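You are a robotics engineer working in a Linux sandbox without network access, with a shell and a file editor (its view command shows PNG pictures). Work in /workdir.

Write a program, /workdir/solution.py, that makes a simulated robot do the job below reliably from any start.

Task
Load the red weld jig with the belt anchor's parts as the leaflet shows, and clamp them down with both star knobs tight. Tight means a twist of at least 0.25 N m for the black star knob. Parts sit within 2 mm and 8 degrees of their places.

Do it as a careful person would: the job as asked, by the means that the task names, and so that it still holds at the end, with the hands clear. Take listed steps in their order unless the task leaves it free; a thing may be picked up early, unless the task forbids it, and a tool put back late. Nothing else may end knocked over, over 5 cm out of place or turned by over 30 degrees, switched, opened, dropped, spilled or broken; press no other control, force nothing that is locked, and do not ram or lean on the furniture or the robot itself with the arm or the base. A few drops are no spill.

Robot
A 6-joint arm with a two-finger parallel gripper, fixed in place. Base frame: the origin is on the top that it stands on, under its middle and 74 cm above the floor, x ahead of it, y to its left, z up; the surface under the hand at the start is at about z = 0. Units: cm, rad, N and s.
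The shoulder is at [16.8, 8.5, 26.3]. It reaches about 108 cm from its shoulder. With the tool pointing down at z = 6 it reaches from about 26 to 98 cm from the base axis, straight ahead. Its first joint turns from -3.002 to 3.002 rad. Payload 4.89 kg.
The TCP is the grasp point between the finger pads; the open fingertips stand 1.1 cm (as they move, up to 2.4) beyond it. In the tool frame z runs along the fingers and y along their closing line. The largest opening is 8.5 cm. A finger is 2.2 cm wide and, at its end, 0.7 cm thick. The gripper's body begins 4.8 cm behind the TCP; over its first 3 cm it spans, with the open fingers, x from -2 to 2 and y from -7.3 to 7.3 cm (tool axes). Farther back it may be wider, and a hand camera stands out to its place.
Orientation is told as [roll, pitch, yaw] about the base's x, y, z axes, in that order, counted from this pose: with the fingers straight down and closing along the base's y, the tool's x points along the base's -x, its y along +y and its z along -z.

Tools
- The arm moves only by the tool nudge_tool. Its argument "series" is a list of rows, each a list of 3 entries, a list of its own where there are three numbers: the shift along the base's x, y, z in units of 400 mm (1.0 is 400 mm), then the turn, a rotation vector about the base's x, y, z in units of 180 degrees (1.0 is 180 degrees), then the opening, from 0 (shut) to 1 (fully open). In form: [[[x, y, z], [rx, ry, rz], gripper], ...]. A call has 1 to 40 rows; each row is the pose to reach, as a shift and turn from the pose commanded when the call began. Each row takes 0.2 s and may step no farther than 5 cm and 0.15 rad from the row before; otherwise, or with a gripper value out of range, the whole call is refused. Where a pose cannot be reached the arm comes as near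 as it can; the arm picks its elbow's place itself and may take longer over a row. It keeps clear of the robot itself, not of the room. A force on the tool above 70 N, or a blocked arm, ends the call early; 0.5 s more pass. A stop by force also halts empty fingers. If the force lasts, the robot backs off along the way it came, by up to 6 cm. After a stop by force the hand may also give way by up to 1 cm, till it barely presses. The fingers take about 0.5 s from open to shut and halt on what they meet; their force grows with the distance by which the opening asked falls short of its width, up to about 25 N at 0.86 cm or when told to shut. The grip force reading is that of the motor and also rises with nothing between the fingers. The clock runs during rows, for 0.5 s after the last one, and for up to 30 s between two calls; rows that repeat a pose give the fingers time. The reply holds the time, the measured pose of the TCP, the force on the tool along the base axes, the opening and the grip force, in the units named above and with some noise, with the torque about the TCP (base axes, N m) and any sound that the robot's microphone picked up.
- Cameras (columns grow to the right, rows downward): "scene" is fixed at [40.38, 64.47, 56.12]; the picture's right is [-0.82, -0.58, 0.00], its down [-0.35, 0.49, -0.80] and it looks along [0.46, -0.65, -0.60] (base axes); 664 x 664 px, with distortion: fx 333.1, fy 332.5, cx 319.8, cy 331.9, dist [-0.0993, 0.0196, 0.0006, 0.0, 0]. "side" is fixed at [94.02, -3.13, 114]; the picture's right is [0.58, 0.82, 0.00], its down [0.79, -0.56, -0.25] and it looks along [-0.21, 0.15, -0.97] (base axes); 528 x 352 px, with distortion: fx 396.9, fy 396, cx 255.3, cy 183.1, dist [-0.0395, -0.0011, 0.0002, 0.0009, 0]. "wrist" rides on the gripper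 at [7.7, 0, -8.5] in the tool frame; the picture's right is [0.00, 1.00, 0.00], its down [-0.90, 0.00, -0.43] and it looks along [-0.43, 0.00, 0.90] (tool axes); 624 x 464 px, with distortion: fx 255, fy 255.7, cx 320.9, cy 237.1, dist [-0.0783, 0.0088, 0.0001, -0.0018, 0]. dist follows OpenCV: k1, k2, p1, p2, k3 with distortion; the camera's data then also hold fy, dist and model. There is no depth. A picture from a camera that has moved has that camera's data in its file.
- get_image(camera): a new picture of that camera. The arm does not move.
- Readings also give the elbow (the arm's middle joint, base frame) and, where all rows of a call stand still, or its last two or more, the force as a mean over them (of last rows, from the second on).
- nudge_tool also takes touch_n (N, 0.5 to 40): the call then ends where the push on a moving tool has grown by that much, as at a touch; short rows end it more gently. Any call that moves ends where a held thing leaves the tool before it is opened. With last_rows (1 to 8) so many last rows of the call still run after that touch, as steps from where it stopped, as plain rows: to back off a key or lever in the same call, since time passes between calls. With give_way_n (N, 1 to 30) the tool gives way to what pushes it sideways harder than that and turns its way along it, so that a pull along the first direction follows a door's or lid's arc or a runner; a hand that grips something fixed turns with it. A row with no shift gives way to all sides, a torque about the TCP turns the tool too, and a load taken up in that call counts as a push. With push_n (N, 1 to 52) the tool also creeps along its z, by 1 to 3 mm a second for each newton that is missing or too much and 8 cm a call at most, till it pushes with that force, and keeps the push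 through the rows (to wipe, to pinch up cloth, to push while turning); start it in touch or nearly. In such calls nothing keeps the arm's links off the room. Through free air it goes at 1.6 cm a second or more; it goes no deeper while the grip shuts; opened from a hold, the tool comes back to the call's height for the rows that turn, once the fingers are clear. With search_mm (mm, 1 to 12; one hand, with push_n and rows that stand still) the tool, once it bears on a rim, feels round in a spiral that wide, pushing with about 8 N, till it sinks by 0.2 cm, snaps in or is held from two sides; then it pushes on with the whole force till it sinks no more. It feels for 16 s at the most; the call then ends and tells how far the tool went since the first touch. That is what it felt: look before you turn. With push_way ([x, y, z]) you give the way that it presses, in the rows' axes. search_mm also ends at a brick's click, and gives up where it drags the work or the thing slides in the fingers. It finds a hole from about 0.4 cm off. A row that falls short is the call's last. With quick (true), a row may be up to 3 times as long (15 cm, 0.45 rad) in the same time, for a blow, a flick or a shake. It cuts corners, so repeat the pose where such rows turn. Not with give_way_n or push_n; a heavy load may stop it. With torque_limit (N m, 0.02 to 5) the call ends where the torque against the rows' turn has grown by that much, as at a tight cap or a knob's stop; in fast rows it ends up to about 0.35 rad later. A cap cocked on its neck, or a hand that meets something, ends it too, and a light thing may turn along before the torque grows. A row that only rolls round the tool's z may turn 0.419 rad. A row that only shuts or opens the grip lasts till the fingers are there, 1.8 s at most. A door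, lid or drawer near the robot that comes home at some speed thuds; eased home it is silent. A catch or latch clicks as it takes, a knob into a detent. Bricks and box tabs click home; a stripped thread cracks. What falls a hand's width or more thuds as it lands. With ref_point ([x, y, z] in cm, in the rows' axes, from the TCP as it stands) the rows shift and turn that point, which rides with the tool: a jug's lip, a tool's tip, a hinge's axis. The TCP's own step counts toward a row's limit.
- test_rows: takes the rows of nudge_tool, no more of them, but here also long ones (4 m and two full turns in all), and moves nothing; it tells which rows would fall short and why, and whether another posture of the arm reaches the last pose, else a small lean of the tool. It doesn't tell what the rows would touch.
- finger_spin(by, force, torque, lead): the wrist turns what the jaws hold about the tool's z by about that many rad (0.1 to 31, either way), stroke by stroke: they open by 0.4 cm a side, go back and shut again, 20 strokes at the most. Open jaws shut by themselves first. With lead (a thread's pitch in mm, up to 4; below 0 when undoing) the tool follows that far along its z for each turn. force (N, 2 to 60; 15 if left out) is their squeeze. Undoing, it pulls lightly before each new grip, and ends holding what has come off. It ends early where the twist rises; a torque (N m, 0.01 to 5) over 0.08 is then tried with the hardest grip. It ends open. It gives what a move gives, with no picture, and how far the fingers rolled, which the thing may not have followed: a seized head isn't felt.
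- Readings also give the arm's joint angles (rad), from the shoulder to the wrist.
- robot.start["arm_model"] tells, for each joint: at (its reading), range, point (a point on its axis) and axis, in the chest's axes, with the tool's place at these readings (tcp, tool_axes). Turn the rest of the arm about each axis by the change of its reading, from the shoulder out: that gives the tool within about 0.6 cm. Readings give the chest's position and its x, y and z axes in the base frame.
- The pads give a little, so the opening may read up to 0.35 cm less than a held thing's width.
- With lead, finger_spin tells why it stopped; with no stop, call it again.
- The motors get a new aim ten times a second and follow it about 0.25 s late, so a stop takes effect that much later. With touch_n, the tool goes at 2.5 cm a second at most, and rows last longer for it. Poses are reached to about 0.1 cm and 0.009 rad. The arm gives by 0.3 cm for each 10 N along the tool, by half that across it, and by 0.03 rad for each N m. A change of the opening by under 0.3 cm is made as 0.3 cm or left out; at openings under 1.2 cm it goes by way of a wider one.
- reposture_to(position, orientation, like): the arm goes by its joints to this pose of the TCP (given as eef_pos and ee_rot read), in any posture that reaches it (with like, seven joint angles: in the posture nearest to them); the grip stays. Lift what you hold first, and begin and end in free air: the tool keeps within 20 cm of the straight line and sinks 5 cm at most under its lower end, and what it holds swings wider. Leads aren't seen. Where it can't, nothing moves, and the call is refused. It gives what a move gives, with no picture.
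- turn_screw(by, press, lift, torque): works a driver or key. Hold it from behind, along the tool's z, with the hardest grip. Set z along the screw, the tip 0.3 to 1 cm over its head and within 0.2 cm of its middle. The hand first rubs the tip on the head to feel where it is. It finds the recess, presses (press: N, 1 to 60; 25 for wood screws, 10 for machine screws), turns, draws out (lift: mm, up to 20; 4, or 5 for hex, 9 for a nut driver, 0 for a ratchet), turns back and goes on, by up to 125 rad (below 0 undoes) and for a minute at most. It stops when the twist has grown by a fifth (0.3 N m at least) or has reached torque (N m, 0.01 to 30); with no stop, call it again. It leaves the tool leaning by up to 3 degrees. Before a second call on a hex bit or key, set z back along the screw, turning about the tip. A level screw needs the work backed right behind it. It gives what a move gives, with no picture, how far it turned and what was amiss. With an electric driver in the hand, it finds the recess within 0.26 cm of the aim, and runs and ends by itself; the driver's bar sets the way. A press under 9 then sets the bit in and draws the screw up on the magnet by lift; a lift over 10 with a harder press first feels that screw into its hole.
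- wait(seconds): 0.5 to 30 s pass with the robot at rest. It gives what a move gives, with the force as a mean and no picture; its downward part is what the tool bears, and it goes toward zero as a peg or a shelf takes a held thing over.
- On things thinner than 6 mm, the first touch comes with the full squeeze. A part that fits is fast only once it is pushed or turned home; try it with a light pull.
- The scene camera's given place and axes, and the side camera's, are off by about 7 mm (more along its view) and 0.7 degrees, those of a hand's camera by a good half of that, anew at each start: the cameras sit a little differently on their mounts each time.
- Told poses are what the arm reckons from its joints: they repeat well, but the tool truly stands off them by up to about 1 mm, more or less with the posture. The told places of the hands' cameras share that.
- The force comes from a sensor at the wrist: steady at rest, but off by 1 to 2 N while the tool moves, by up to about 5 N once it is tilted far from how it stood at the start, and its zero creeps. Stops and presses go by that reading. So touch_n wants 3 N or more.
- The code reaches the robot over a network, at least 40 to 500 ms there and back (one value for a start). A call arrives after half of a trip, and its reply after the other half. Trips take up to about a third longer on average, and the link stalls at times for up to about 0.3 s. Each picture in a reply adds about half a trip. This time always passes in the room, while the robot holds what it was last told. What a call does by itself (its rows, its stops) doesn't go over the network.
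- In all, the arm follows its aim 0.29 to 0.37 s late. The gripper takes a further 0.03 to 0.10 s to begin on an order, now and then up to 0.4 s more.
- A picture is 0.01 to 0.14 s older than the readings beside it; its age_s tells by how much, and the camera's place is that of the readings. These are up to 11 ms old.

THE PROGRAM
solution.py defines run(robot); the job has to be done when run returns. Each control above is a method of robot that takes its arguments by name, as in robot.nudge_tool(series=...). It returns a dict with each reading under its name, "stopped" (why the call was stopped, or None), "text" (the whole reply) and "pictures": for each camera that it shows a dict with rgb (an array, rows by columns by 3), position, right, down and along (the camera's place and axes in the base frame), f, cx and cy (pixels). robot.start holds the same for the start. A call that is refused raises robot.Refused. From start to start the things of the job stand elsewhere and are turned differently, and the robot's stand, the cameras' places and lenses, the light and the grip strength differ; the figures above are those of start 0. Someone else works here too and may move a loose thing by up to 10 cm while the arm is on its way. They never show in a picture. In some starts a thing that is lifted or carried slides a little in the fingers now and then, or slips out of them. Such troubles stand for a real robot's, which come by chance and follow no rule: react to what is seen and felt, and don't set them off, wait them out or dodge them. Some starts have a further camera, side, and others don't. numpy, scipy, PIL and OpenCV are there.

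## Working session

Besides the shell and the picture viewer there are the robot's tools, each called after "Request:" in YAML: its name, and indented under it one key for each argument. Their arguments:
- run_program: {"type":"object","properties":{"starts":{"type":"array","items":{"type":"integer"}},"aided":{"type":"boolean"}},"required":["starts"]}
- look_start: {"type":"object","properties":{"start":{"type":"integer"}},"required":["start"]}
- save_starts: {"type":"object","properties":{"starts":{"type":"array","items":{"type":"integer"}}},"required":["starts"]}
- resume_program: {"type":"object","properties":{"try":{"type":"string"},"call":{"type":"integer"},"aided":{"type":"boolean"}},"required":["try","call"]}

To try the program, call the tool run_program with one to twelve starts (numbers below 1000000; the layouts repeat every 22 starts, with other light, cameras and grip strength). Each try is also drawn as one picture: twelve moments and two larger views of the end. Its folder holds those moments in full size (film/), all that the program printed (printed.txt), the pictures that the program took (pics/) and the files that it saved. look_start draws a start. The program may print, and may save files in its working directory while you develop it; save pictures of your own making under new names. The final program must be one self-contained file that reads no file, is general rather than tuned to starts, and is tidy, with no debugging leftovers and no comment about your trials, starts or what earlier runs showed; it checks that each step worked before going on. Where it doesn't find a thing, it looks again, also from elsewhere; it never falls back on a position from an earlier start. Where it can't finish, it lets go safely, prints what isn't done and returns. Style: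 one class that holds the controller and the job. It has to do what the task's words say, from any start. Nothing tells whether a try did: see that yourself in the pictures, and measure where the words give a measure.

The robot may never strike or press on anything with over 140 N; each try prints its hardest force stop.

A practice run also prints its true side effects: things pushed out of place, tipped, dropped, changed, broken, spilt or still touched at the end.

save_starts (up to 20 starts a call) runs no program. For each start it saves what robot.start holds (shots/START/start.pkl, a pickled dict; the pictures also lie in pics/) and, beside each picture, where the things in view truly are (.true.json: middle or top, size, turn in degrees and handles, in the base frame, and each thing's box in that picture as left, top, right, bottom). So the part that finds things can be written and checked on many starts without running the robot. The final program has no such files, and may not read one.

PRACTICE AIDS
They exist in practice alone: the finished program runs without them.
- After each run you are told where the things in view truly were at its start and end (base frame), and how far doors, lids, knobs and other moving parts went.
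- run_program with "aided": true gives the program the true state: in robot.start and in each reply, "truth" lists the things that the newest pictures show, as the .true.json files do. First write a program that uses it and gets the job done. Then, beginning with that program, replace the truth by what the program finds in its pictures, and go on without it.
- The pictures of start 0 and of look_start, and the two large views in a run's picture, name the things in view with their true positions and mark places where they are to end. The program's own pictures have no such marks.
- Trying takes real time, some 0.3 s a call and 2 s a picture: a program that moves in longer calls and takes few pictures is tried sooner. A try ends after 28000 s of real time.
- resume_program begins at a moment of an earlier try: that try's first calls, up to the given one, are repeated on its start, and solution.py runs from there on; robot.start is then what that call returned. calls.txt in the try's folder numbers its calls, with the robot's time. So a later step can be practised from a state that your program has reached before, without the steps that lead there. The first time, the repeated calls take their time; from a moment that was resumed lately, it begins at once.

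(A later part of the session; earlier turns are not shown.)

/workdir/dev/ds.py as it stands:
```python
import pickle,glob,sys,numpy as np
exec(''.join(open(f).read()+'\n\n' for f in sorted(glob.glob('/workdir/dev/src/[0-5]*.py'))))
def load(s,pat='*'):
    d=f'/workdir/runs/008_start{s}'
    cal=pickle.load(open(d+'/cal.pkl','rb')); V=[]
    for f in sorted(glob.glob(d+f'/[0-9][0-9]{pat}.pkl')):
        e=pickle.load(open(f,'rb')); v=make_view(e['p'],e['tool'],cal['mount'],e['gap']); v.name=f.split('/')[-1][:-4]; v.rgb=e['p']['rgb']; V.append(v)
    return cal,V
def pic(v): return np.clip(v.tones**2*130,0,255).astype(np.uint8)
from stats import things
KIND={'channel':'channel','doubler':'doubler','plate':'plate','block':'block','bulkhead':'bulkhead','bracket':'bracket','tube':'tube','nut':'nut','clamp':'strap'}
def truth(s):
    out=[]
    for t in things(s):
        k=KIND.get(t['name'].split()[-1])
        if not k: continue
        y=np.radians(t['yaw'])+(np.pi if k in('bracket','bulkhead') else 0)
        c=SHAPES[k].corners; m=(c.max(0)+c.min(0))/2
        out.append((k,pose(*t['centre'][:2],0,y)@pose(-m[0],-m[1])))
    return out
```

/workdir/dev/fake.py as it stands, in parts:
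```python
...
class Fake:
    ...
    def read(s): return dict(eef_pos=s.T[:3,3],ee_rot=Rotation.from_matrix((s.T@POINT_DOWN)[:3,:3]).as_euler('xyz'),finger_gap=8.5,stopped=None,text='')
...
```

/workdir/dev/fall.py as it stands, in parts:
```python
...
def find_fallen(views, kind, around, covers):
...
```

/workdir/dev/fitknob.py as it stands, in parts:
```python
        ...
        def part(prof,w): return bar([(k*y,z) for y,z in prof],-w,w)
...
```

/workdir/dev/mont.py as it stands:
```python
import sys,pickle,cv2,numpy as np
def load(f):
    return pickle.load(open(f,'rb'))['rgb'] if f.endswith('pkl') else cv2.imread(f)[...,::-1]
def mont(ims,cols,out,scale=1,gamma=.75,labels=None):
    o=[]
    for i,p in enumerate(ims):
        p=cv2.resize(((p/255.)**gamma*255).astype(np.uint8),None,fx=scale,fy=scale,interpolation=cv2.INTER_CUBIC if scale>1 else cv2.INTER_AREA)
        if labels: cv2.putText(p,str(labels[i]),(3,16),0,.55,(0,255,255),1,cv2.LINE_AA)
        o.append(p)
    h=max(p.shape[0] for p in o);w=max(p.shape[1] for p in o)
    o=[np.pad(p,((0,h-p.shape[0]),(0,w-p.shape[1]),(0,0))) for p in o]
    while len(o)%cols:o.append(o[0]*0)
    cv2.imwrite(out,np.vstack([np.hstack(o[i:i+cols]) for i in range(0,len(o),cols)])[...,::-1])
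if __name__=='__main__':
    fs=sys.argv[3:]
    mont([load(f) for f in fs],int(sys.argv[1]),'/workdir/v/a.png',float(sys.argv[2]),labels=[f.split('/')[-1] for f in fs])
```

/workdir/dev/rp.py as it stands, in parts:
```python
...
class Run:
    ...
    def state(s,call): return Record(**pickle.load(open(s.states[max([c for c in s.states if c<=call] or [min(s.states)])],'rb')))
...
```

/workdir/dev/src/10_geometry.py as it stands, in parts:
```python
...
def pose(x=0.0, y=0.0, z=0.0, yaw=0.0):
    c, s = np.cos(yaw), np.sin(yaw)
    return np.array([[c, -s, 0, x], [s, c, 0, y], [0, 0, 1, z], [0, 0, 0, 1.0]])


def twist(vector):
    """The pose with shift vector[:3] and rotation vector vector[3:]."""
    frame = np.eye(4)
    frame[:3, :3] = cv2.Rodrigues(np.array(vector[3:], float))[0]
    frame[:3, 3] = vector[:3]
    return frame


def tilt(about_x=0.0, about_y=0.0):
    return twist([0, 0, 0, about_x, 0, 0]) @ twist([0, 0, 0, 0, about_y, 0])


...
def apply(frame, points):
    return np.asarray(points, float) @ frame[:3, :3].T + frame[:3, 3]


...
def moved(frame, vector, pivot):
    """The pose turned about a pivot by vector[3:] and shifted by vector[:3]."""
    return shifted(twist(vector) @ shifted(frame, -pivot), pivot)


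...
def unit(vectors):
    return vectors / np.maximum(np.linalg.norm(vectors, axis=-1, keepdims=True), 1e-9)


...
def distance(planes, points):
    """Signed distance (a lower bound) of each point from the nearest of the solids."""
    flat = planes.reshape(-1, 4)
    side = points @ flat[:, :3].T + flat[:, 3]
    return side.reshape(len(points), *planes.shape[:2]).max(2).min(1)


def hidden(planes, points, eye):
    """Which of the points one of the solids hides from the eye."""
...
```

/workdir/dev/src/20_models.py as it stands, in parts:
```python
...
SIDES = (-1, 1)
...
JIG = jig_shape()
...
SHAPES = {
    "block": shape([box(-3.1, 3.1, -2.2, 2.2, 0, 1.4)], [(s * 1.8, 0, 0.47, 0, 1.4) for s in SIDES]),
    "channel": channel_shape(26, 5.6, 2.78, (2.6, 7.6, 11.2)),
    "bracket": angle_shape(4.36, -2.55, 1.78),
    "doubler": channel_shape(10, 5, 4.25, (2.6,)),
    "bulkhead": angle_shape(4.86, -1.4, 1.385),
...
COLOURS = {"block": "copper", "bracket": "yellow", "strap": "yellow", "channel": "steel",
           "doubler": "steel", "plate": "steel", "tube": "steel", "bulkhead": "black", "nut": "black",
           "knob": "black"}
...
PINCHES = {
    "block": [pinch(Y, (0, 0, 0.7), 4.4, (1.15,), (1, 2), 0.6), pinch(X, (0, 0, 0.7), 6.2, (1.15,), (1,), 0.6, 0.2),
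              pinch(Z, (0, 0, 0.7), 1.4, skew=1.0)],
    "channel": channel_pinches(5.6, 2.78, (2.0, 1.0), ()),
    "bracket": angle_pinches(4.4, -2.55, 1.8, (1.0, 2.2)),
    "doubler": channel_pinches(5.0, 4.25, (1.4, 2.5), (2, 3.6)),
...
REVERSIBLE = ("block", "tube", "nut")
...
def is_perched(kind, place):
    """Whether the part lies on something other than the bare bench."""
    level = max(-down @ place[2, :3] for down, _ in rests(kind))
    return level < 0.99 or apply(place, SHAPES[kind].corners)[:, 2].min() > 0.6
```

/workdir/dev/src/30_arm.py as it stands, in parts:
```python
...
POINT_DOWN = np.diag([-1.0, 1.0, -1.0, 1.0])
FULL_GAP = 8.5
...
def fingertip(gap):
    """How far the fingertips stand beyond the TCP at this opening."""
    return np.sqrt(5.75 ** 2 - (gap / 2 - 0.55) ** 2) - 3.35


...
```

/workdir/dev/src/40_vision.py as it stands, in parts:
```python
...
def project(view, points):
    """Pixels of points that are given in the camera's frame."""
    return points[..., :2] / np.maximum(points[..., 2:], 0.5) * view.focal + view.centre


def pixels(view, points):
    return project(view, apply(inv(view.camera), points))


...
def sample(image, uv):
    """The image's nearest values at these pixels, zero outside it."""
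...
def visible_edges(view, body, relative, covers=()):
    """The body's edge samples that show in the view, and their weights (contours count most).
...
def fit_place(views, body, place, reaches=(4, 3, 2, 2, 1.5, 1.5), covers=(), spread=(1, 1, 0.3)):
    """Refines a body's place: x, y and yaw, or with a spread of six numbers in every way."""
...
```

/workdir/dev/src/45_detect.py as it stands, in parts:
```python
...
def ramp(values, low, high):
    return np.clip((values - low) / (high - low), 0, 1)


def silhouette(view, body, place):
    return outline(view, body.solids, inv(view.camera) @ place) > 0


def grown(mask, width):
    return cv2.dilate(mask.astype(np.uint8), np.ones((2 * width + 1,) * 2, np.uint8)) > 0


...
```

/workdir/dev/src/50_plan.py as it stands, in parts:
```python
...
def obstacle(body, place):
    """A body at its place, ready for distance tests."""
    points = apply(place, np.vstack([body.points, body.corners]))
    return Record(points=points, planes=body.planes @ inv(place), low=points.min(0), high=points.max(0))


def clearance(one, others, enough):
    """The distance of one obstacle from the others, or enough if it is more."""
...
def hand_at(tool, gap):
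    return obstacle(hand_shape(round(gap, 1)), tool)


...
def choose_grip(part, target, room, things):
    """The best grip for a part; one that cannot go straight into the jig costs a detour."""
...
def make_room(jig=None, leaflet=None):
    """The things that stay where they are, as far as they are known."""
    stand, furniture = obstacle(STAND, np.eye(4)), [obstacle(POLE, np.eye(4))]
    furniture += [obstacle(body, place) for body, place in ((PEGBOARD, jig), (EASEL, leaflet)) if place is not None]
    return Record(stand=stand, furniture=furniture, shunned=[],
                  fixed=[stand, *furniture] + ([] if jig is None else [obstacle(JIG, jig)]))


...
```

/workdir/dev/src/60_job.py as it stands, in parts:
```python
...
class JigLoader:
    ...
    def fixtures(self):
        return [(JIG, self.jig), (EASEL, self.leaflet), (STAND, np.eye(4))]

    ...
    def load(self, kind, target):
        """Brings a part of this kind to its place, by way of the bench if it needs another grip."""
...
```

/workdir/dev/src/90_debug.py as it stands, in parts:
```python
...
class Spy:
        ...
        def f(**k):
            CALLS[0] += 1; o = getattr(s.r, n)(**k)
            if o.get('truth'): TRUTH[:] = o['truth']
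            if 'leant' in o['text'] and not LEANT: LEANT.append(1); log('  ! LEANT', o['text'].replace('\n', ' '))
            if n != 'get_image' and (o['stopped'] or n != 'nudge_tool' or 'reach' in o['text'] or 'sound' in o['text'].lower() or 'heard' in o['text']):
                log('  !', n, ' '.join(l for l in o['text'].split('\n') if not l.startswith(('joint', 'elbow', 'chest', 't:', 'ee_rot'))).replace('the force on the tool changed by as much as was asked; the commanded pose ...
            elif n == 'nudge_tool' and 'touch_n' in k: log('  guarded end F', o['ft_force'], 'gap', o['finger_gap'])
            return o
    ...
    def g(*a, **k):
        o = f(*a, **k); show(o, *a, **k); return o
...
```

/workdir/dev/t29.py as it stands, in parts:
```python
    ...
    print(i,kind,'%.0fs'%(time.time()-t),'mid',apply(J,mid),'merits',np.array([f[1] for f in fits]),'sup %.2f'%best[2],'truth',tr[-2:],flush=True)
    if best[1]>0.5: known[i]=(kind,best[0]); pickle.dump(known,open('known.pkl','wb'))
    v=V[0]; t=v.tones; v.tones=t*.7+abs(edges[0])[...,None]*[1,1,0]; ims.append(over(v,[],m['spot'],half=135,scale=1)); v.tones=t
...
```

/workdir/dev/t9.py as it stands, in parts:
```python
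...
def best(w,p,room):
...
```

View /workdir/v/a.png

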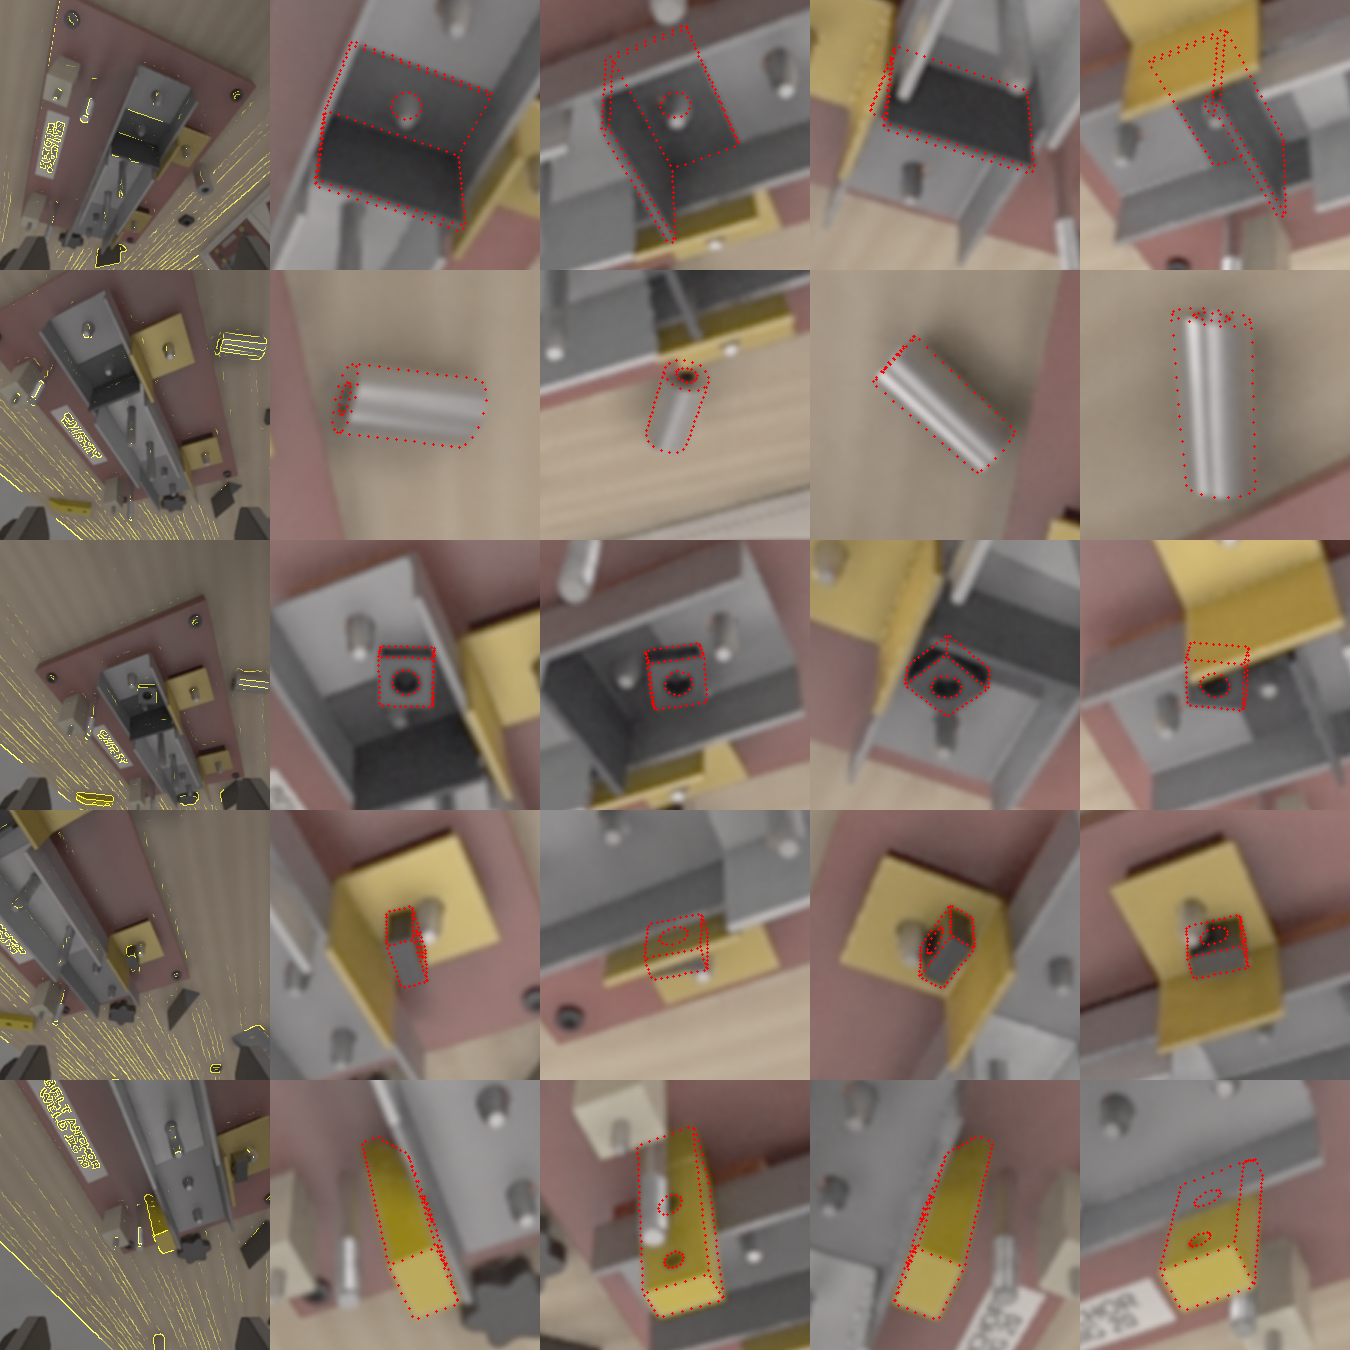

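```bash
cd /workdir/dev; export OMP_NUM_THREADS=1 OPENBLAS_NUM_THREADS=1; python3 t29.py 5 6 7 8 9 10; cat > t30.py <<'EOF'
from rp import *
import time
exec(open('fall.py').read())
np.set_printoptions(precision=2,suppress=True,linewidth=200)
views,closer,kind,spot,covers,o=pickle.load(open('../runs/028_start36/fall051.pkl','rb'))
covers=[(JIG,covers[0][1])]; J=inv(covers[0][1])
for V in (closer,views[:1]+closer):
  for kind in ('block','nut','tube','doubler','knob','bulkhead'):
    fits,_=find_fallen(V,kind,spot,covers); best=max(fits,key=lambda f:f[1]); print(kind,apply(J@best[0],SHAPES[kind].corners.mean(0)),best[0][2,:3],np.array([f[1] for f in fits]))
EOF
python3 t30.py
```

```text
5 knob 4s mid [  4.54 -17.61   2.36] merits [0.36 0.37 0.37 0.   0.36 0.23 0.35 0.37 0.36 0.   0.   0.   0.   0.   0.   0.32 0.37 0.39 0.36 0.  ] sup 0.39 truth []
6 nut 2s mid [17.95 -2.77  2.34] merits [0. 0. 0. 0. 0. 0. 0. 0. 0. 0. 0. 0. 0. 0. 0. 0. 0. 0. 0. 0.] sup 0.40 truth [('ld nut', array([7.51, 4.31, 4.2 ]))]
7 strap 3s mid [ 2.15 -8.24  2.35] merits [0.77 0.77 0.77 0.77 0.78 0.77 0.77 0.62 0.77 0.77 0.78 0.77 0.77 0.78 0.62 0.78 0.77 0.77 0.77 0.77] sup 0.78 truth [(' clamp', array([ 2.21, -8.39,  2.3 ]))]
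8 tube 3s mid [17.73 -1.68  2.42] merits [0. 0. 0. 0. 0. 0. 0. 0. 0. 0. 0. 0. 0. 0. 0. 0. 0. 0. 0. 0.] sup 0.33 truth [('h tube', array([-3.59, 11.41,  0.9 ])), ('h tube', array([ 6.11, -0.39,  4.2 ]))]
9 plate 4s mid [ 1.63 10.28  1.95] merits [0.52 0.52 0.52 0.52 0.52 0.52 0.52 0.52 0.52 0.52 0.52 0.52 0.52 0.52 0.52 0.52 0.52 0.52 0.52 0.52] sup 0.64 truth [(' plate', array([ 1.71, 10.21,  1.9 ]))]
10 knob 4s mid [ 5.78 -4.67  4.42] merits [0.34 0.33 0.33 0.32 0.34 0.32 0.33 0.33 0.33 0.32 0.33 0.34 0.33 0.33 0.32 0.34 0.33 0.34 0.32 0.33] sup 0.34 truth []
block [-9.26  0.11  4.65] [0.2  0.19 0.96] [0.85 0.85 0.85 0.85 0.85 0.85 0.85 0.85 0.85 0.85 0.85 0.17 0.18 0.85 0.85 0.85 0.85 0.85 0.29 0.29]
nut [-18.46   6.68   0.51] [ 0.02 -0.04  1.  ] [0.87 0.83 0.87 0.86 0.87 0.83 0.87 0.87 0.87 0.87 0.83 0.87 0.87 0.87 0.87 0.86 0.87 0.87 0.87 0.83]
tube [-22.9    8.71   4.32] [-0.1   0.71  0.7 ] [0. 0. 0. 0. 0. 0. 0. 0. 0. 0. 0. 0. 0. 0. 0. 0. 0. 0. 0. 0.]
doubler [-23.14   7.19   3.87] [0.59 0.4  0.7 ] [0.17 0.16 0.19 0.17 0.16 0.18 0.19 0.18 0.18 0.17 0.19 0.18 0.15 0.18 0.18 0.17 0.18 0.17 0.16 0.17]
knob [-13.36  12.73  -0.03] [ 0.61 -0.04 -0.79] [0.01 0.01 0.01 0.03 0.02 0.02 0.02 0.01 0.02 0.01 0.01 0.01 0.02 0.01 0.01 0.02 0.02 0.01 0.01 0.01]
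bulkhead [-22.86   9.22   4.81] [ 0.16  0.97 -0.16] [0. 0. 0. 0. 0. 0. 0. 0. 0. 0. 0. 0. 0. 0. 0. 0. 0. 0. 0. 0.]
block [-9.27  0.1   4.66] [0.2  0.2  0.96] [0.87 0.87 0.87 0.87 0.87 0.87 0.87 0.87 0.87 0.87 0.87 0.87 0.87 0.87 0.87 0.87 0.87 0.87 0.87 0.87]
nut [-18.47   6.69   0.51] [-0.05  0.    1.  ] [0.86 0.86 0.87 0.86 0.86 0.86 0.86 0.81 0.86 0.86 0.86 0.86 0.86 0.87 0.87 0.86 0.87 0.86 0.86 0.81]
tube [ 0.64 -7.93  2.14] [0.27 0.93 0.24] [0.11 0.11 0.08 0.04 0.03 0.07 0.07 0.04 0.11 0.06 0.1  0.04 0.04 0.07 0.06 0.04 0.14 0.07 0.13 0.08]
doubler [-23.68   9.66   1.62] [ 0.03 -0.    1.  ] [0.26 0.21 0.21 0.25 0.2  0.25 0.17 0.23 0.18 0.17 0.17 0.13 0.19 0.16 0.13 0.17 0.   0.   0.12 0.13]
knob [-13.15  12.74   0.05] [-0.14  0.6  -0.79] [0.01 0.01 0.01 0.01 0.01 0.01 0.01 0.01 0.01 0.01 0.02 0.01 0.02 0.01 0.01 0.01 0.01 0.03 0.01 0.01]
bulkhead [-7.66  4.81  2.67] [0.02 0.63 0.78] [0.05 0.07 0.06 0.1  0.04 0.02 0.03 0.04 0.01 0.01 0.03 0.08 0.02 0.04 0.02 0.05 0.01 0.02 0.   0.07]
```

View /workdir/v/a.png

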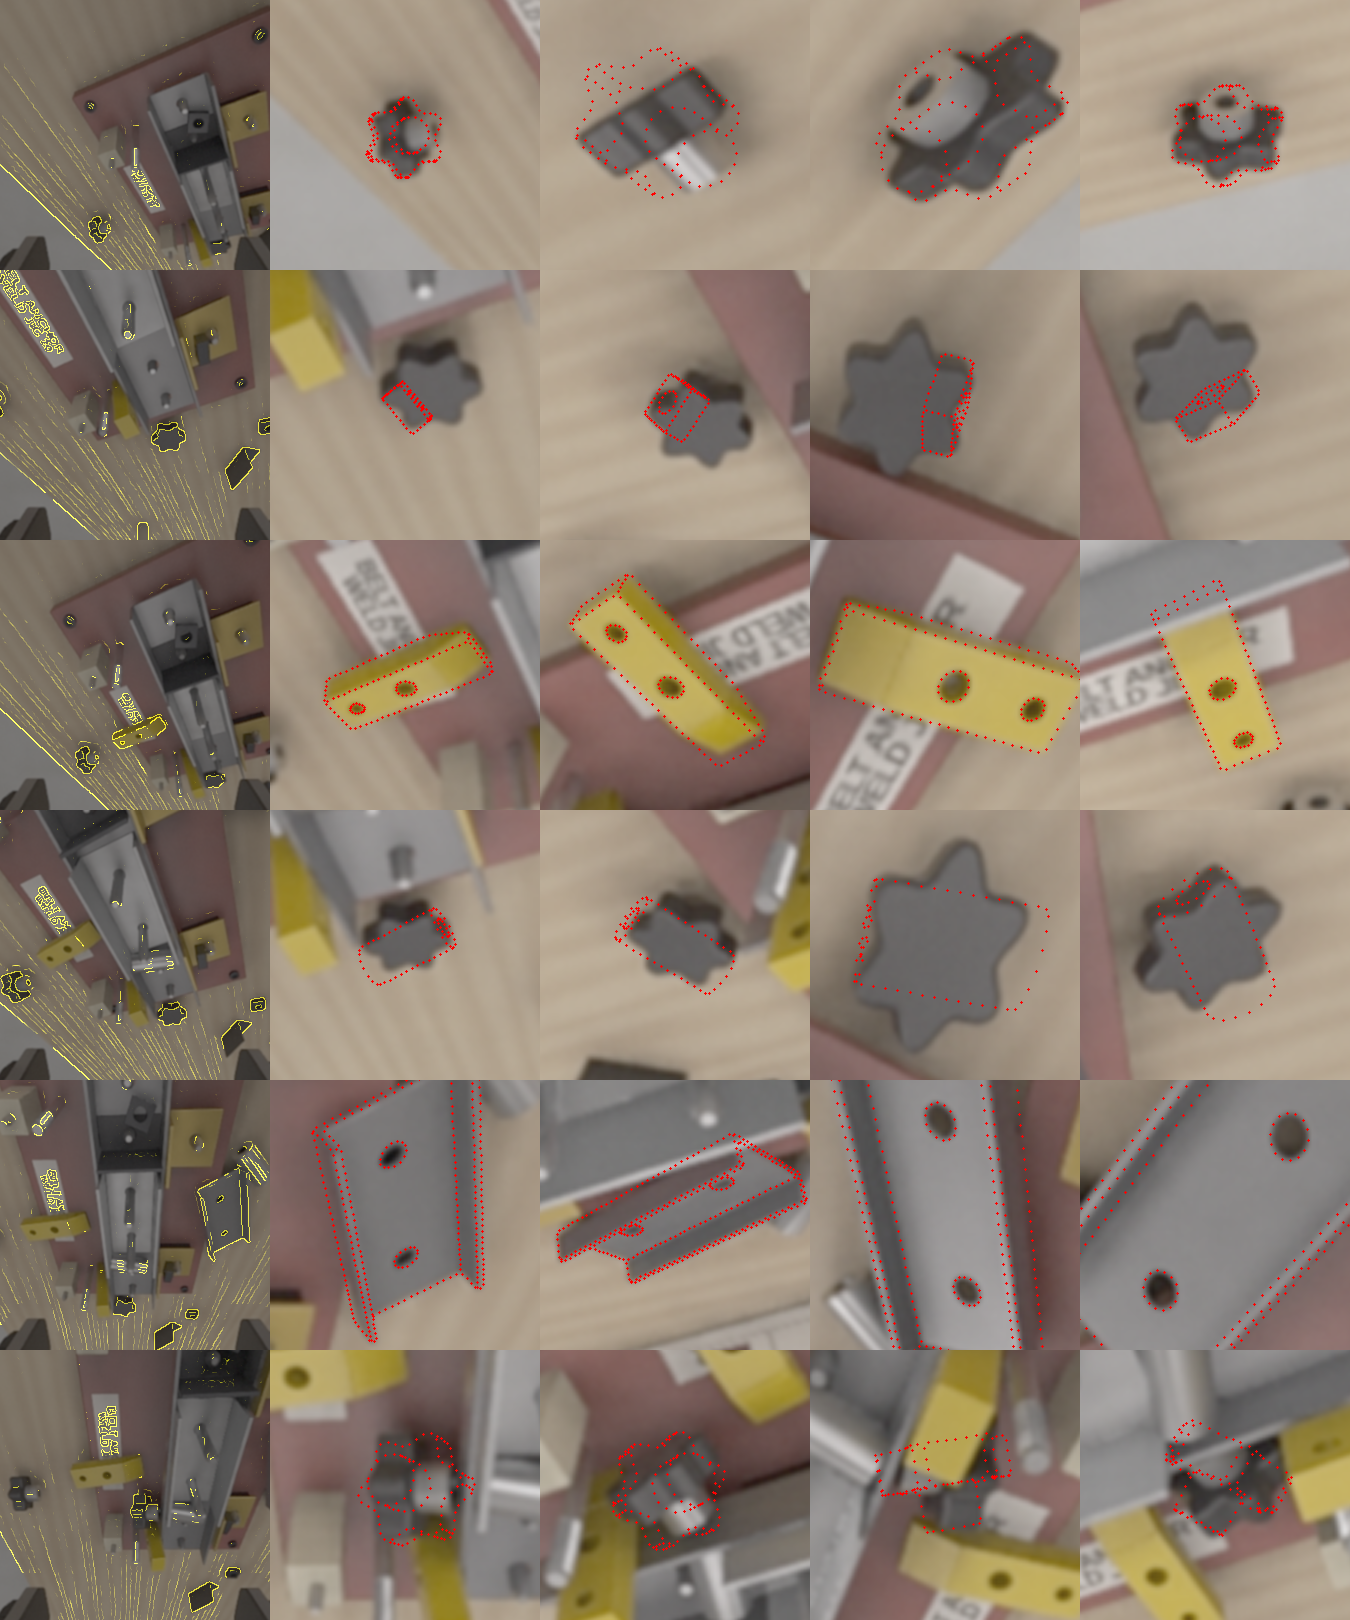

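```bash
cd /workdir/dev; cat > fall.py <<'EOF'
def strange_edges(view, covers):
    """The view's sharp edges that none of the known things accounts for, as doubled directions."""
    slope = ((cv2.Scharr(view.tones, -1, 1, 0) + 1j * cv2.Scharr(view.tones, -1, 0, 1)) ** 2).sum(2)
    root = np.sqrt(slope)
    sharpness = ramp(cv2.morphologyEx(abs(root), cv2.MORPH_TOPHAT, np.ones((5, 5))), 0.4, 1.2)
    crest = cv2.Canny(np.int16(100 * root.real), np.int16(100 * root.imag), 50, 70, L2gradient=True) > 0
    known = np.uint8(grown(~view.free | silhouette(view, *view.fixtures[1]), 2))
    for body, place in covers:
        relative = inv(view.camera) @ place
        index = visible_edges(view, body, relative)[0]
        ends = [project(view, apply(relative, body.points[index] + s * 0.3 * body.tangents[index])) for s in SIDES]
        cv2.polylines(known, np.int32(np.rint(np.stack(ends, 1))), False, 1, 3)
    return slope / (abs(slope) + 1e-6) * sharpness * crest * (known == 0)


@lru_cache(maxsize=None)
def sketch(kind):
    """A few of the part's edge samples and inner points round its middle, and how the samples show from each side."""
    body, chance = SHAPES[kind], np.random.default_rng(0)
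    middle, sides = body.corners.mean(0), unit(chance.normal(size=(400, 3)))
    weights = []
    for eye in middle + 27 * sides:
        one, two = (((eye - body.points) * normals).sum(1) > 0 for normals in (body.one, body.two))
        weights.append(((one != two) + 0.6 * (one & two & body.sharp)) * ~hidden(body.planes, body.lifted, eye))
    some = chance.permutation(len(body.points))[:200]
    inner = np.vstack([(solid.corners + solid.corners.mean(0)) / 2 for solid in body.solids])[:40]
    return Record(middle=middle, size=norm(np.ptp(body.corners, axis=0)), sides=sides, weights=np.float32(weights)[:, some],
                  points=np.float32(body.points[some] - middle), tangents=np.float32(body.tangents[some]), inner=inner - middle)


def sketch_scores(view, edges, kind, turns, spots):
    """For many poses of a part, how well it lies along the given edges, and how much of it has its colour."""
    lines, to_camera = sketch(kind), inv(view.camera)
    turns, spots = np.float32(to_camera[:3, :3] @ turns), np.float32(apply(to_camera, spots))[:, None]
    weights = lines.weights[((spots @ turns)[:, 0] @ lines.sides.T).argmin(1)]
    points, along, inner = (each @ turns.transpose(0, 2, 1) for each in (lines.points, lines.tangents, lines.inner))
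    points += spots
    way = along[..., :2] - points[..., :2] / points[..., 2:] * along[..., 2:]
    way = (way[..., 0] - 1j * way[..., 1]) ** 2
    agreement = -(sample(edges, project(view, points)) * way).real / (abs(way) + 0.1)
    return ((agreement * weights).sum(1) / weights.sum(1) ** 0.5,
            sample(view.looks[COLOURS[kind]], project(view, inner + spots)).mean(1))


def likely_spots(views, edges, kind, around):
    """The few points round a given one where all the views show the most edges beside the part's colour."""
    size = sketch(kind).size
    grid = around * [1, 1, 0] + np.mgrid[-13:13:0.4, -13:13:0.4, 0.5:10:0.4].reshape(3, -1).T
    clues = [abs(each) * cv2.dilate(view.looks[COLOURS[kind]], np.ones((5, 5))) for view, each in zip(views, edges)]
    odds = np.prod([sample(cv2.GaussianBlur(clue, (0, 0), 2.5 * size), pixels(view, grid)) + 0.002
                    for view, clue in zip(views, clues)], 0)
    for _ in range(5):
        spot = grid[odds.argmax()]
        odds[norm(grid - spot, axis=1) < 1.5 + 0.4 * size] = 0
        yield spot


def likely_poses(views, edges, kind, spot):
    """A few poses of the part near a spot that lie along the given edges, bred from a swarm of random ones."""
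    lines, chance = sketch(kind), np.random.default_rng(0)
    spots = spot + chance.normal(size=(8000, 3)) * (0.3 + 0.1 * lines.size)
    turns = Rotation.random(len(spots), chance).as_matrix()
    for blur, count in zip(np.geomspace(2 + 0.3 * lines.size, 1.2, 9), np.geomspace(400, 6, 9).astype(int)):
        blurred = [cv2.GaussianBlur(each.real, (0, 0), blur) + 1j * cv2.GaussianBlur(each.imag, (0, 0), blur) for each in edges]
        along, coloured = np.mean([sketch_scores(*each, kind, turns, spots) for each in zip(views, blurred)], 0)
        order = np.argsort(-along * (coloured + 0.1))
        cells = np.round(np.column_stack([spots, 1.5 * turns[..., 2], abs(turns[..., 0])])[order] / 0.8)
        best = order[np.sort(np.unique(cells, axis=0, return_index=True)[1])[:count]]
        parents = np.resize(best, 2500)
        jumps = chance.normal(size=(2500, 6)) * chance.uniform(0.2, 1, (2500, 1)) * blur
        jumps[:len(best)] = 0
        spots = spots[parents] + 0.08 * jumps[:, :3]
        turns = Rotation.from_rotvec(0.3 / lines.size * jumps[:, 3:]).as_matrix() @ turns[parents]
    return [twist([*at, *Rotation.from_matrix(turn).as_rotvec()]) @ pose(*-lines.middle) for turn, at in zip(turns, spots[:len(best)])]


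def find_fallen(views, kind, around, covers):
    body = SHAPES[kind]
    edges = [strange_edges(view, covers) for view in views]
    fits = []
    for spot in likely_spots(views, edges, kind, around):
        for guess in likely_poses(views, edges, kind, spot):
            place, support = fit_place(views, body, guess, covers=covers, spread=[1] * 3 + [0.3] * 3)
            points = apply(place, body.points)
            depth = np.min([points[:, 2], *(distance(cover.planes, apply(inv(at), points)) for cover, at in covers)], 0)
            fits.append((place, support * np.exp(-6 * np.mean(depth < -0.15)) * (depth.min() < 0.3), support))
    return fits, edges
EOF
export OMP_NUM_THREADS=1 OPENBLAS_NUM_THREADS=1; sed -i "s/np.array(\[f\[1\] for f in fits\])/np.array([f[1] for f in fits]).reshape(5,-1).max(1),(np.array([f[1] for f in fits])>best[1]-.03).sum()/" t29.py t30.py; (python3 t29.py 0 1 2 3 4 7 9 > o1.txt; python3 t29.py 5 6 8 10 >> o1.txt) & python3 t30.py; wait; cat o1.txt
```

```text
block [-9.26  0.11  4.65] [ 0.2  -0.19 -0.96] [0.85 0.85 0.85 0.85 0.85] 25
nut [-18.46   6.68   0.51] [ 0.03 -0.03 -1.  ] [0.87 0.83 0.   0.87 0.83] 12
tube [-1.63 -7.84  1.72] [ 0.66 -0.62  0.42] [0.05 0.06 0.   0.   0.  ] 12
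doubler [-21.97   6.92   5.09] [0.53 0.47 0.7 ] [0.08 0.   0.17 0.   0.25] 2
knob [-13.33  12.97  -0.08] [-0.71  0.04 -0.71] [0.03 0.02 0.   0.   0.  ] 30
bulkhead [-20.6    7.97   0.44] [ 0.69  0.58 -0.42] [0.01 0.04 0.   0.   0.  ] 6
block [-9.27  0.1   4.66] [-0.2  -0.2   0.96] [0.87 0.87 0.87 0.87 0.19] 24
nut [-18.47   6.69   0.51] [-0.    0.05 -1.  ] [0.87 0.81 0.87 0.81 0.2 ] 12
tube [ 0.51 -8.07  2.21] [-0.94 -0.34 -0.07] [0.16 0.07 0.13 0.   0.  ] 2
doubler [-26.13   9.78   5.15] [0.7  0.7  0.15] [0.14 0.   0.27 0.   0.09] 1
knob [-13.2   12.96   0.47] [ 0.46 -0.79 -0.4 ] [0.03 0.04 0.04 0.   0.04] 24
bulkhead [-12.82  11.45   3.57] [-0.56  0.2  -0.81] [0.01 0.01 0.   0.1  0.14] 6
0 bulkhead 10s mid [-7.57  0.02  5.3 ] merits [0.6  0.43 0.08 0.   0.01] 2 sup 0.60 truth [('lkhead', array([-7.59, -0.09,  5.3 ]))]
1 tube 10s mid [-3.57 11.48  0.98] merits [0.59 0.04 0.58 0.04 0.06] 12 sup 0.59 truth [('h tube', array([-3.59, 11.41,  0.9 ]))]
2 nut 6s mid [-9.05  0.83  4.04] merits [0.79 0.79 0.26 0.23 0.05] 12 sup 0.79 truth [('ld nut', array([-9.09,  0.71,  4.  ]))]
3 nut 7s mid [7.5  4.37 4.27] merits [0.78 0.29 0.02 0.77 0.24] 8 sup 0.78 truth [('ld nut', array([7.51, 4.31, 4.2 ]))]
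4 strap 10s mid [ 9.36 -3.48  5.19] merits [0.61 0.79 0.6  0.45 0.48] 6 sup 0.79 truth []
7 strap 10s mid [ 2.16 -8.25  2.39] merits [0.85 0.33 0.62 0.62 0.44] 4 sup 0.85 truth [(' clamp', array([ 2.21, -8.39,  2.3 ]))]
9 plate 12s mid [ 1.63 10.28  1.95] merits [0.52 0.34 0.52 0.09 0.29] 8 sup 0.64 truth [(' plate', array([ 1.71, 10.21,  1.9 ]))]
5 knob 11s mid [  5.05 -17.51   1.92] merits [0.65 0.   0.   0.   0.72] 1 sup 0.72 truth []
6 nut 6s mid [17.6  -0.73  2.12] merits [0. 0. 0. 0. 0.] 30 sup 0.28 truth [('ld nut', array([7.51, 4.31, 4.2 ]))]
8 tube 10s mid [-1.24 -7.12  3.49] merits [0.04 0.   0.02 0.35 0.  ] 1 sup 0.35 truth [('h tube', array([-3.59, 11.41,  0.9 ])), ('h tube', array([ 6.11, -0.39,  4.2 ]))]
10 knob 11s mid [ 6.17 -4.18  3.94] merits [0.63 0.02 0.31 0.35 0.23] 6 sup 0.63 truth []
```

View /workdir/v/a.png

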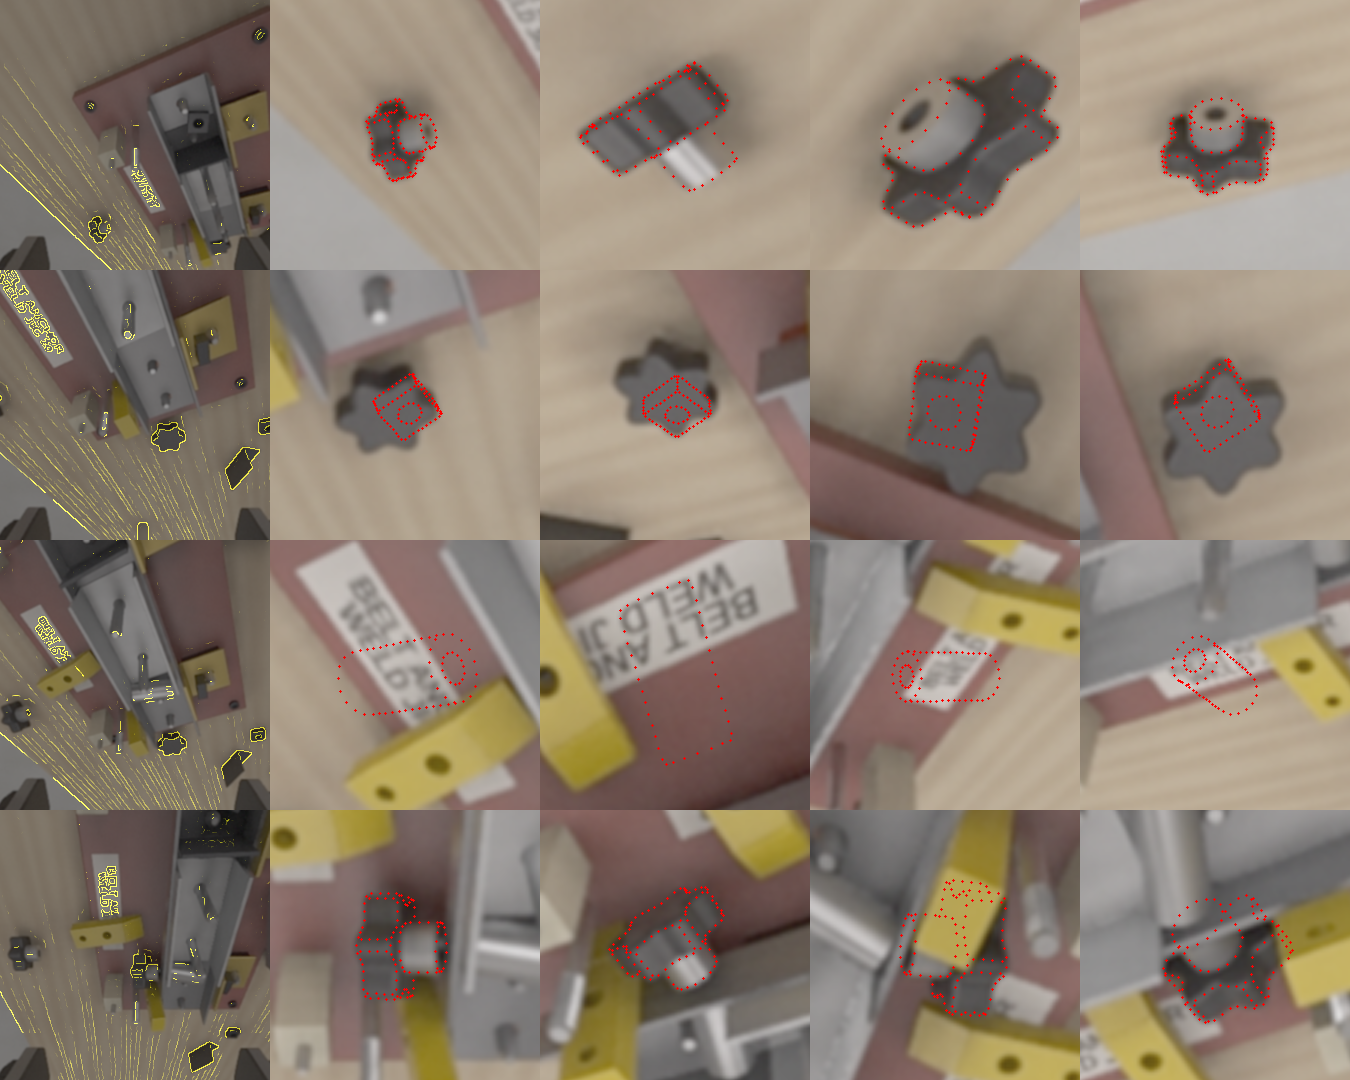

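```bash
cd /workdir/dev; python3 - <<'EOF'
s=open('fall.py').read()
a=s.index('def likely_spots'); b=s.index('def likely_poses')
s=s[:a]+'''def blurred(edges, width):
    return cv2.GaussianBlur(edges.real, (0, 0), width) + 1j * cv2.GaussianBlur(edges.imag, (0, 0), width)


def likely_spots(views, edges, kind, around):
    """The few points round a given one where all the views show the most edges beside the part's colour."""
    size = sketch(kind).size
    grid = around * [1, 1, 0] + np.mgrid[-13:13:0.4, -13:13:0.4, 0.5:10:0.4].reshape(3, -1).T
    uvs = np.array([pixels(view, grid) for view in views])
    clues = [abs(blurred(each, 2)) * cv2.dilate(view.looks[COLOURS[kind]], np.ones((5, 5))) for view, each in zip(views, edges)]
    odds = np.array([sample(cv2.GaussianBlur(clue, (0, 0), 2.5 * size), uv) for clue, uv in zip(clues, uvs)])
    for _ in range(6):
        best = (odds + 0.002).prod(0).argmax()
        odds *= 1 - 0.8 * np.exp(-(norm(uvs - uvs[:, best, None], axis=2) / (10 + 5 * size)) ** 2)
        yield grid[best]


'''+s[b:]
s=s.replace("""        blurred = [cv2.GaussianBlur(each.real, (0, 0), blur) + 1j * cv2.GaussianBlur(each.imag, (0, 0), blur) for each in edges]
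        along, coloured = np.mean([sketch_scores(*each, kind, turns, spots) for each in zip(views, blurred)], 0)
""","""        along, coloured = np.mean([sketch_scores(view, blurred(each, blur), kind, turns, spots) for view, each in zip(views, edges)], 0)
""")
open('fall.py','w').write(s)
s=open('t29.py').read()
s=s.replace("reshape(5,-1)","reshape(6,-1)").replace("    if best[1]>0.5","""    room=make_room(st.jig,st.leaflet); pl=best[0]
    if kind in REVERSIBLE and pl[2,2]<0: pl=pl@moved(np.eye(4),[0,0,0,np.pi,0,0],c.mean(0))
    t=time.time(); g=choose_grip(Record(kind=kind,place=pl),None,room,[obstacle(SHAPES[k],p) for k,p in e['loaded']+e['loose']+[known[j] for j in known if j<1]])
    print('   down',-pl[2,:3],'perched',is_perched(kind,pl),'grip',g and 'w%.1f cost %.1f gap %.1f skew %.1f z %s'%(g.width,g.cost,g.lift.gap,g.skew,(J@pl@inv(g.hold))[:3,2]),'%.0fs'%(time.time()-t))
    if best[1]>0.5""")
open('t29.py','w').write(s)
EOF
export OMP_NUM_THREADS=1 OPENBLAS_NUM_THREADS=1; python3 t29.py 0 1 2 3 4 > o1.txt & python3 t29.py 5 7 8 9 10; wait; cat o1.txt
```

```text
5 knob 13s mid [  5.05 -17.52   1.92] merits [0.65 0.39 0.72 0.14 0.04 0.23] 2 sup 0.72 truth []
   down [-0.87  0.49 -0.03] perched False grip w4.1 cost 13.8 gap 5.9 skew 0.0 z [ 0.02  0.85 -0.52] 1s
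7 strap 12s mid [ 2.16 -8.25  2.39] merits [0.84 0.84 0.84 0.84 0.33 0.13] 16 sup 0.84 truth [(' clamp', array([ 2.21, -8.39,  2.3 ]))]
   down [-0.01 -0.01 -1.  ] perched True grip w2.2 cost 2.9 gap 4.0 skew 0.0 z [ 0.01  0.01 -1.  ] 2s
8 tube 12s mid [ 6.13 -0.33  4.38] merits [0.02 0.   0.01 0.67 0.   0.  ] 5 sup 0.67 truth [('h tube', array([-3.59, 11.41,  0.9 ])), ('h tube', array([ 6.11, -0.39,  4.2 ]))]
   down [-0.68  0.73 -0.02] perched True grip None 28s
9 plate 13s mid [ 1.63 10.28  1.95] merits [0.52 0.52 0.1  0.3  0.17 0.  ] 12 sup 0.64 truth [(' plate', array([ 1.71, 10.21,  1.9 ]))]
   down [ 0.11  0.28 -0.95] perched True grip w5.0 cost 2.5 gap 6.8 skew 0.0 z [ 0.   -0.3  -0.95] 2s
10 knob 12s mid [ 6.18 -4.18  3.93] merits [0.62 0.02 0.   0.13 0.63 0.19] 12 sup 0.63 truth []
   down [-0.71  0.67  0.23] perched True grip None 3s
0 bulkhead 13s mid [-7.57  0.02  5.3 ] merits [0.6  0.   0.54 0.   0.26 0.28] 2 sup 0.60 truth [('lkhead', array([-7.59, -0.09,  5.3 ]))]
   down [-0.01  0.01 -1.  ] perched True grip None 7s
1 tube 13s mid [-3.57 11.48  1.  ] merits [0.59 0.04 0.58 0.   0.2  0.58] 18 sup 0.59 truth [('h tube', array([-3.59, 11.41,  0.9 ]))]
   down [-0.75 -0.66 -0.02] perched False grip w2.0 cost 32.5 gap 3.8 skew 0.0 z [ 0. -0. -1.] 5s
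2 nut 7s mid [-9.05  0.83  4.04] merits [0.8  0.26 0.3  0.22 0.79 0.02] 12 sup 0.80 truth [('ld nut', array([-9.09,  0.71,  4.  ]))]
   down [ 0.21  0.09 -0.97] perched True grip None 5s
3 nut 8s mid [7.5  4.37 4.27] merits [0.78 0.11 0.29 0.24 0.29 0.02] 6 sup 0.78 truth [('ld nut', array([7.51, 4.31, 4.2 ]))]
   down [-1.   -0.03 -0.03] perched True grip None 18s
4 strap 12s mid [ 9.38 -3.46  5.18] merits [0.61 0.76 0.61 0.17 0.17 0.38] 2 sup 0.76 truth []
   down [ 0.01  1.   -0.09] perched True grip None 0s
```

```bash
cd /workdir/dev; cat > fish.py <<'EOF'
def fishing_grip(part, room, things):
    """A grip, however shallow or askew, that gets a part out of a tight corner, or None."""
    body, chance = SHAPES[part.kind], np.random.default_rng(len(room.shunned))
    near = [thing for thing in room.fixed + things if cdist(thing.points, part.place[None, :3, 3]).min() < 15]
    itself, middle = obstacle(body, part.place), apply(part.place, sketch(part.kind).middle)

    def rated(x):
        tool = pose(*middle + x[:3], x[3]) @ tilt(*x[4:6]) @ POINT_DOWN
        gap = np.clip(x[6], 1.2, FULL_GAP)
        local = apply(inv(tool), itself.points)
        between = local[(abs(local[:, 0]) < 1.0) & (abs(local[:, 1]) < gap / 2) & (local[:, 2] < fingertip(gap))]
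        if len(between) < 4:
            return -9.0, None
        width = np.ptp(between[:, 1])
        reach = min(fingertip(width) - between[s * between[:, 1] > (s * between[:, 1]).max() - 0.35, 2].min() for s in SIDES)
        hand = hand_at(tool, gap)
        spare = min(hand.low[2], clearance(hand, near + [itself], 0.3), clearance(hand_at(tool, width), near, 0.3))
        askew = min(np.arccos(min(abs(faces.line @ part.place[:3, :3].T @ tool[:3, 1]), 1)) for faces in PINCHES[part.kind])
        return min(spare, reach - 0.35, 0.6 - askew) + 0.05 * min(reach, 1) - 0.1 * askew, (tool, gap, width, spare, reach, askew)

    size = sketch(part.kind).size
    spread = np.array([0.2 * size] * 3 + [3, 0.3, 0.3, 0.25 * size])
    swarm = [(rated(x), x) for x in chance.normal([0, 0, 2, 0, 0, 0, 0.7 * size + 1], spread, (1200, 7))]
    for step in np.geomspace(0.25, 0.04, 12):
        swarm = sorted(swarm, key=lambda each: -each[0][0])[:25]
        swarm += [(rated(x), x) for _, parent in swarm for x in chance.normal(parent, step * np.array([1, 1, 1, 0.7, 0.5, 0.5, 1.5]), (8, 7))]
    return max(swarm, key=lambda each: each[0][0])[0]
EOF
cat > t31.py <<'EOF'
from rp import *
import time
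exec(open('fall.py').read()); exec(open('fish.py').read())
np.set_printoptions(precision=2,suppress=True,linewidth=200)
r=Run('029_start40'); M=pickle.load(open(r.d+'/meta.pkl','rb')); st=r.state(999); J=inv(st.jig); known=pickle.load(open('known.pkl','rb'))
room=make_room(st.jig,st.leaflet)
for i in map(int,sys.argv[1:]):
    kind,pl=known[i]; things=[obstacle(SHAPES[p.kind],p.place) for p in st.loaded]+([obstacle(SHAPES['bulkhead'],known[0][1])] if i else [])
    t=time.time(); sc,(tool,gap,width,spare,reach,askew)=fishing_grip(Record(kind=kind,place=pl),room,things)
    print(i,kind,'score %.2f gap %.1f width %.1f spare %.2f reach %.2f askew %.2f'%(sc,gap,width,spare,reach,askew),'y',(J@tool)[:3,1],'z',(J@tool)[:3,2],'%.0fs'%(time.time()-t),flush=True)
EOF
export OMP_NUM_THREADS=1 OPENBLAS_NUM_THREADS=1; python3 -c "
import pickle; print(pickle.load(open('known.pkl','rb')).keys())"; python3 t29.py 8 10 >/dev/null; python3 t31.py 0 2 3 > o1.txt & python3 t31.py 4 8 10; wait; cat o1.txt
```

```text
dict_keys([0, 1, 2, 3, 4, 7, 9, 5, 10, 8])
4 strap score 0.35 gap 8.5 width 1.4 spare 0.30 reach 2.82 askew 0.00 y [-0.   -1.    0.09] z [ 0.22 -0.09 -0.97] 13s
8 tube score 0.30 gap 5.2 width 1.4 spare 0.30 reach 0.64 askew 0.26 y [-1.   -0.05 -0.  ] z [ 0.02 -0.38 -0.93] 17s
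10 knob score 0.35 gap 8.3 width 0.6 spare 0.30 reach 1.58 askew 0.00 y [ 0.74 -0.02  0.67] z [ 0.67 -0.02 -0.74] 20s
0 bulkhead score 0.35 gap 4.6 width 0.3 spare 0.30 reach 1.62 askew 0.00 y [-1.   -0.02 -0.01] z [ 0.02 -0.43 -0.9 ] 14s
2 nut score 0.05 gap 2.1 width 2.0 spare 0.05 reach 0.42 askew 0.15 y [-0.29 -0.93 -0.23] z [-0.02  0.24 -0.97] 20s
3 nut score 0.35 gap 4.5 width 1.9 spare 0.30 reach 1.03 askew 0.00 y [-0.99  0.16  0.03] z [ 0.    0.19 -0.98] 15s
```

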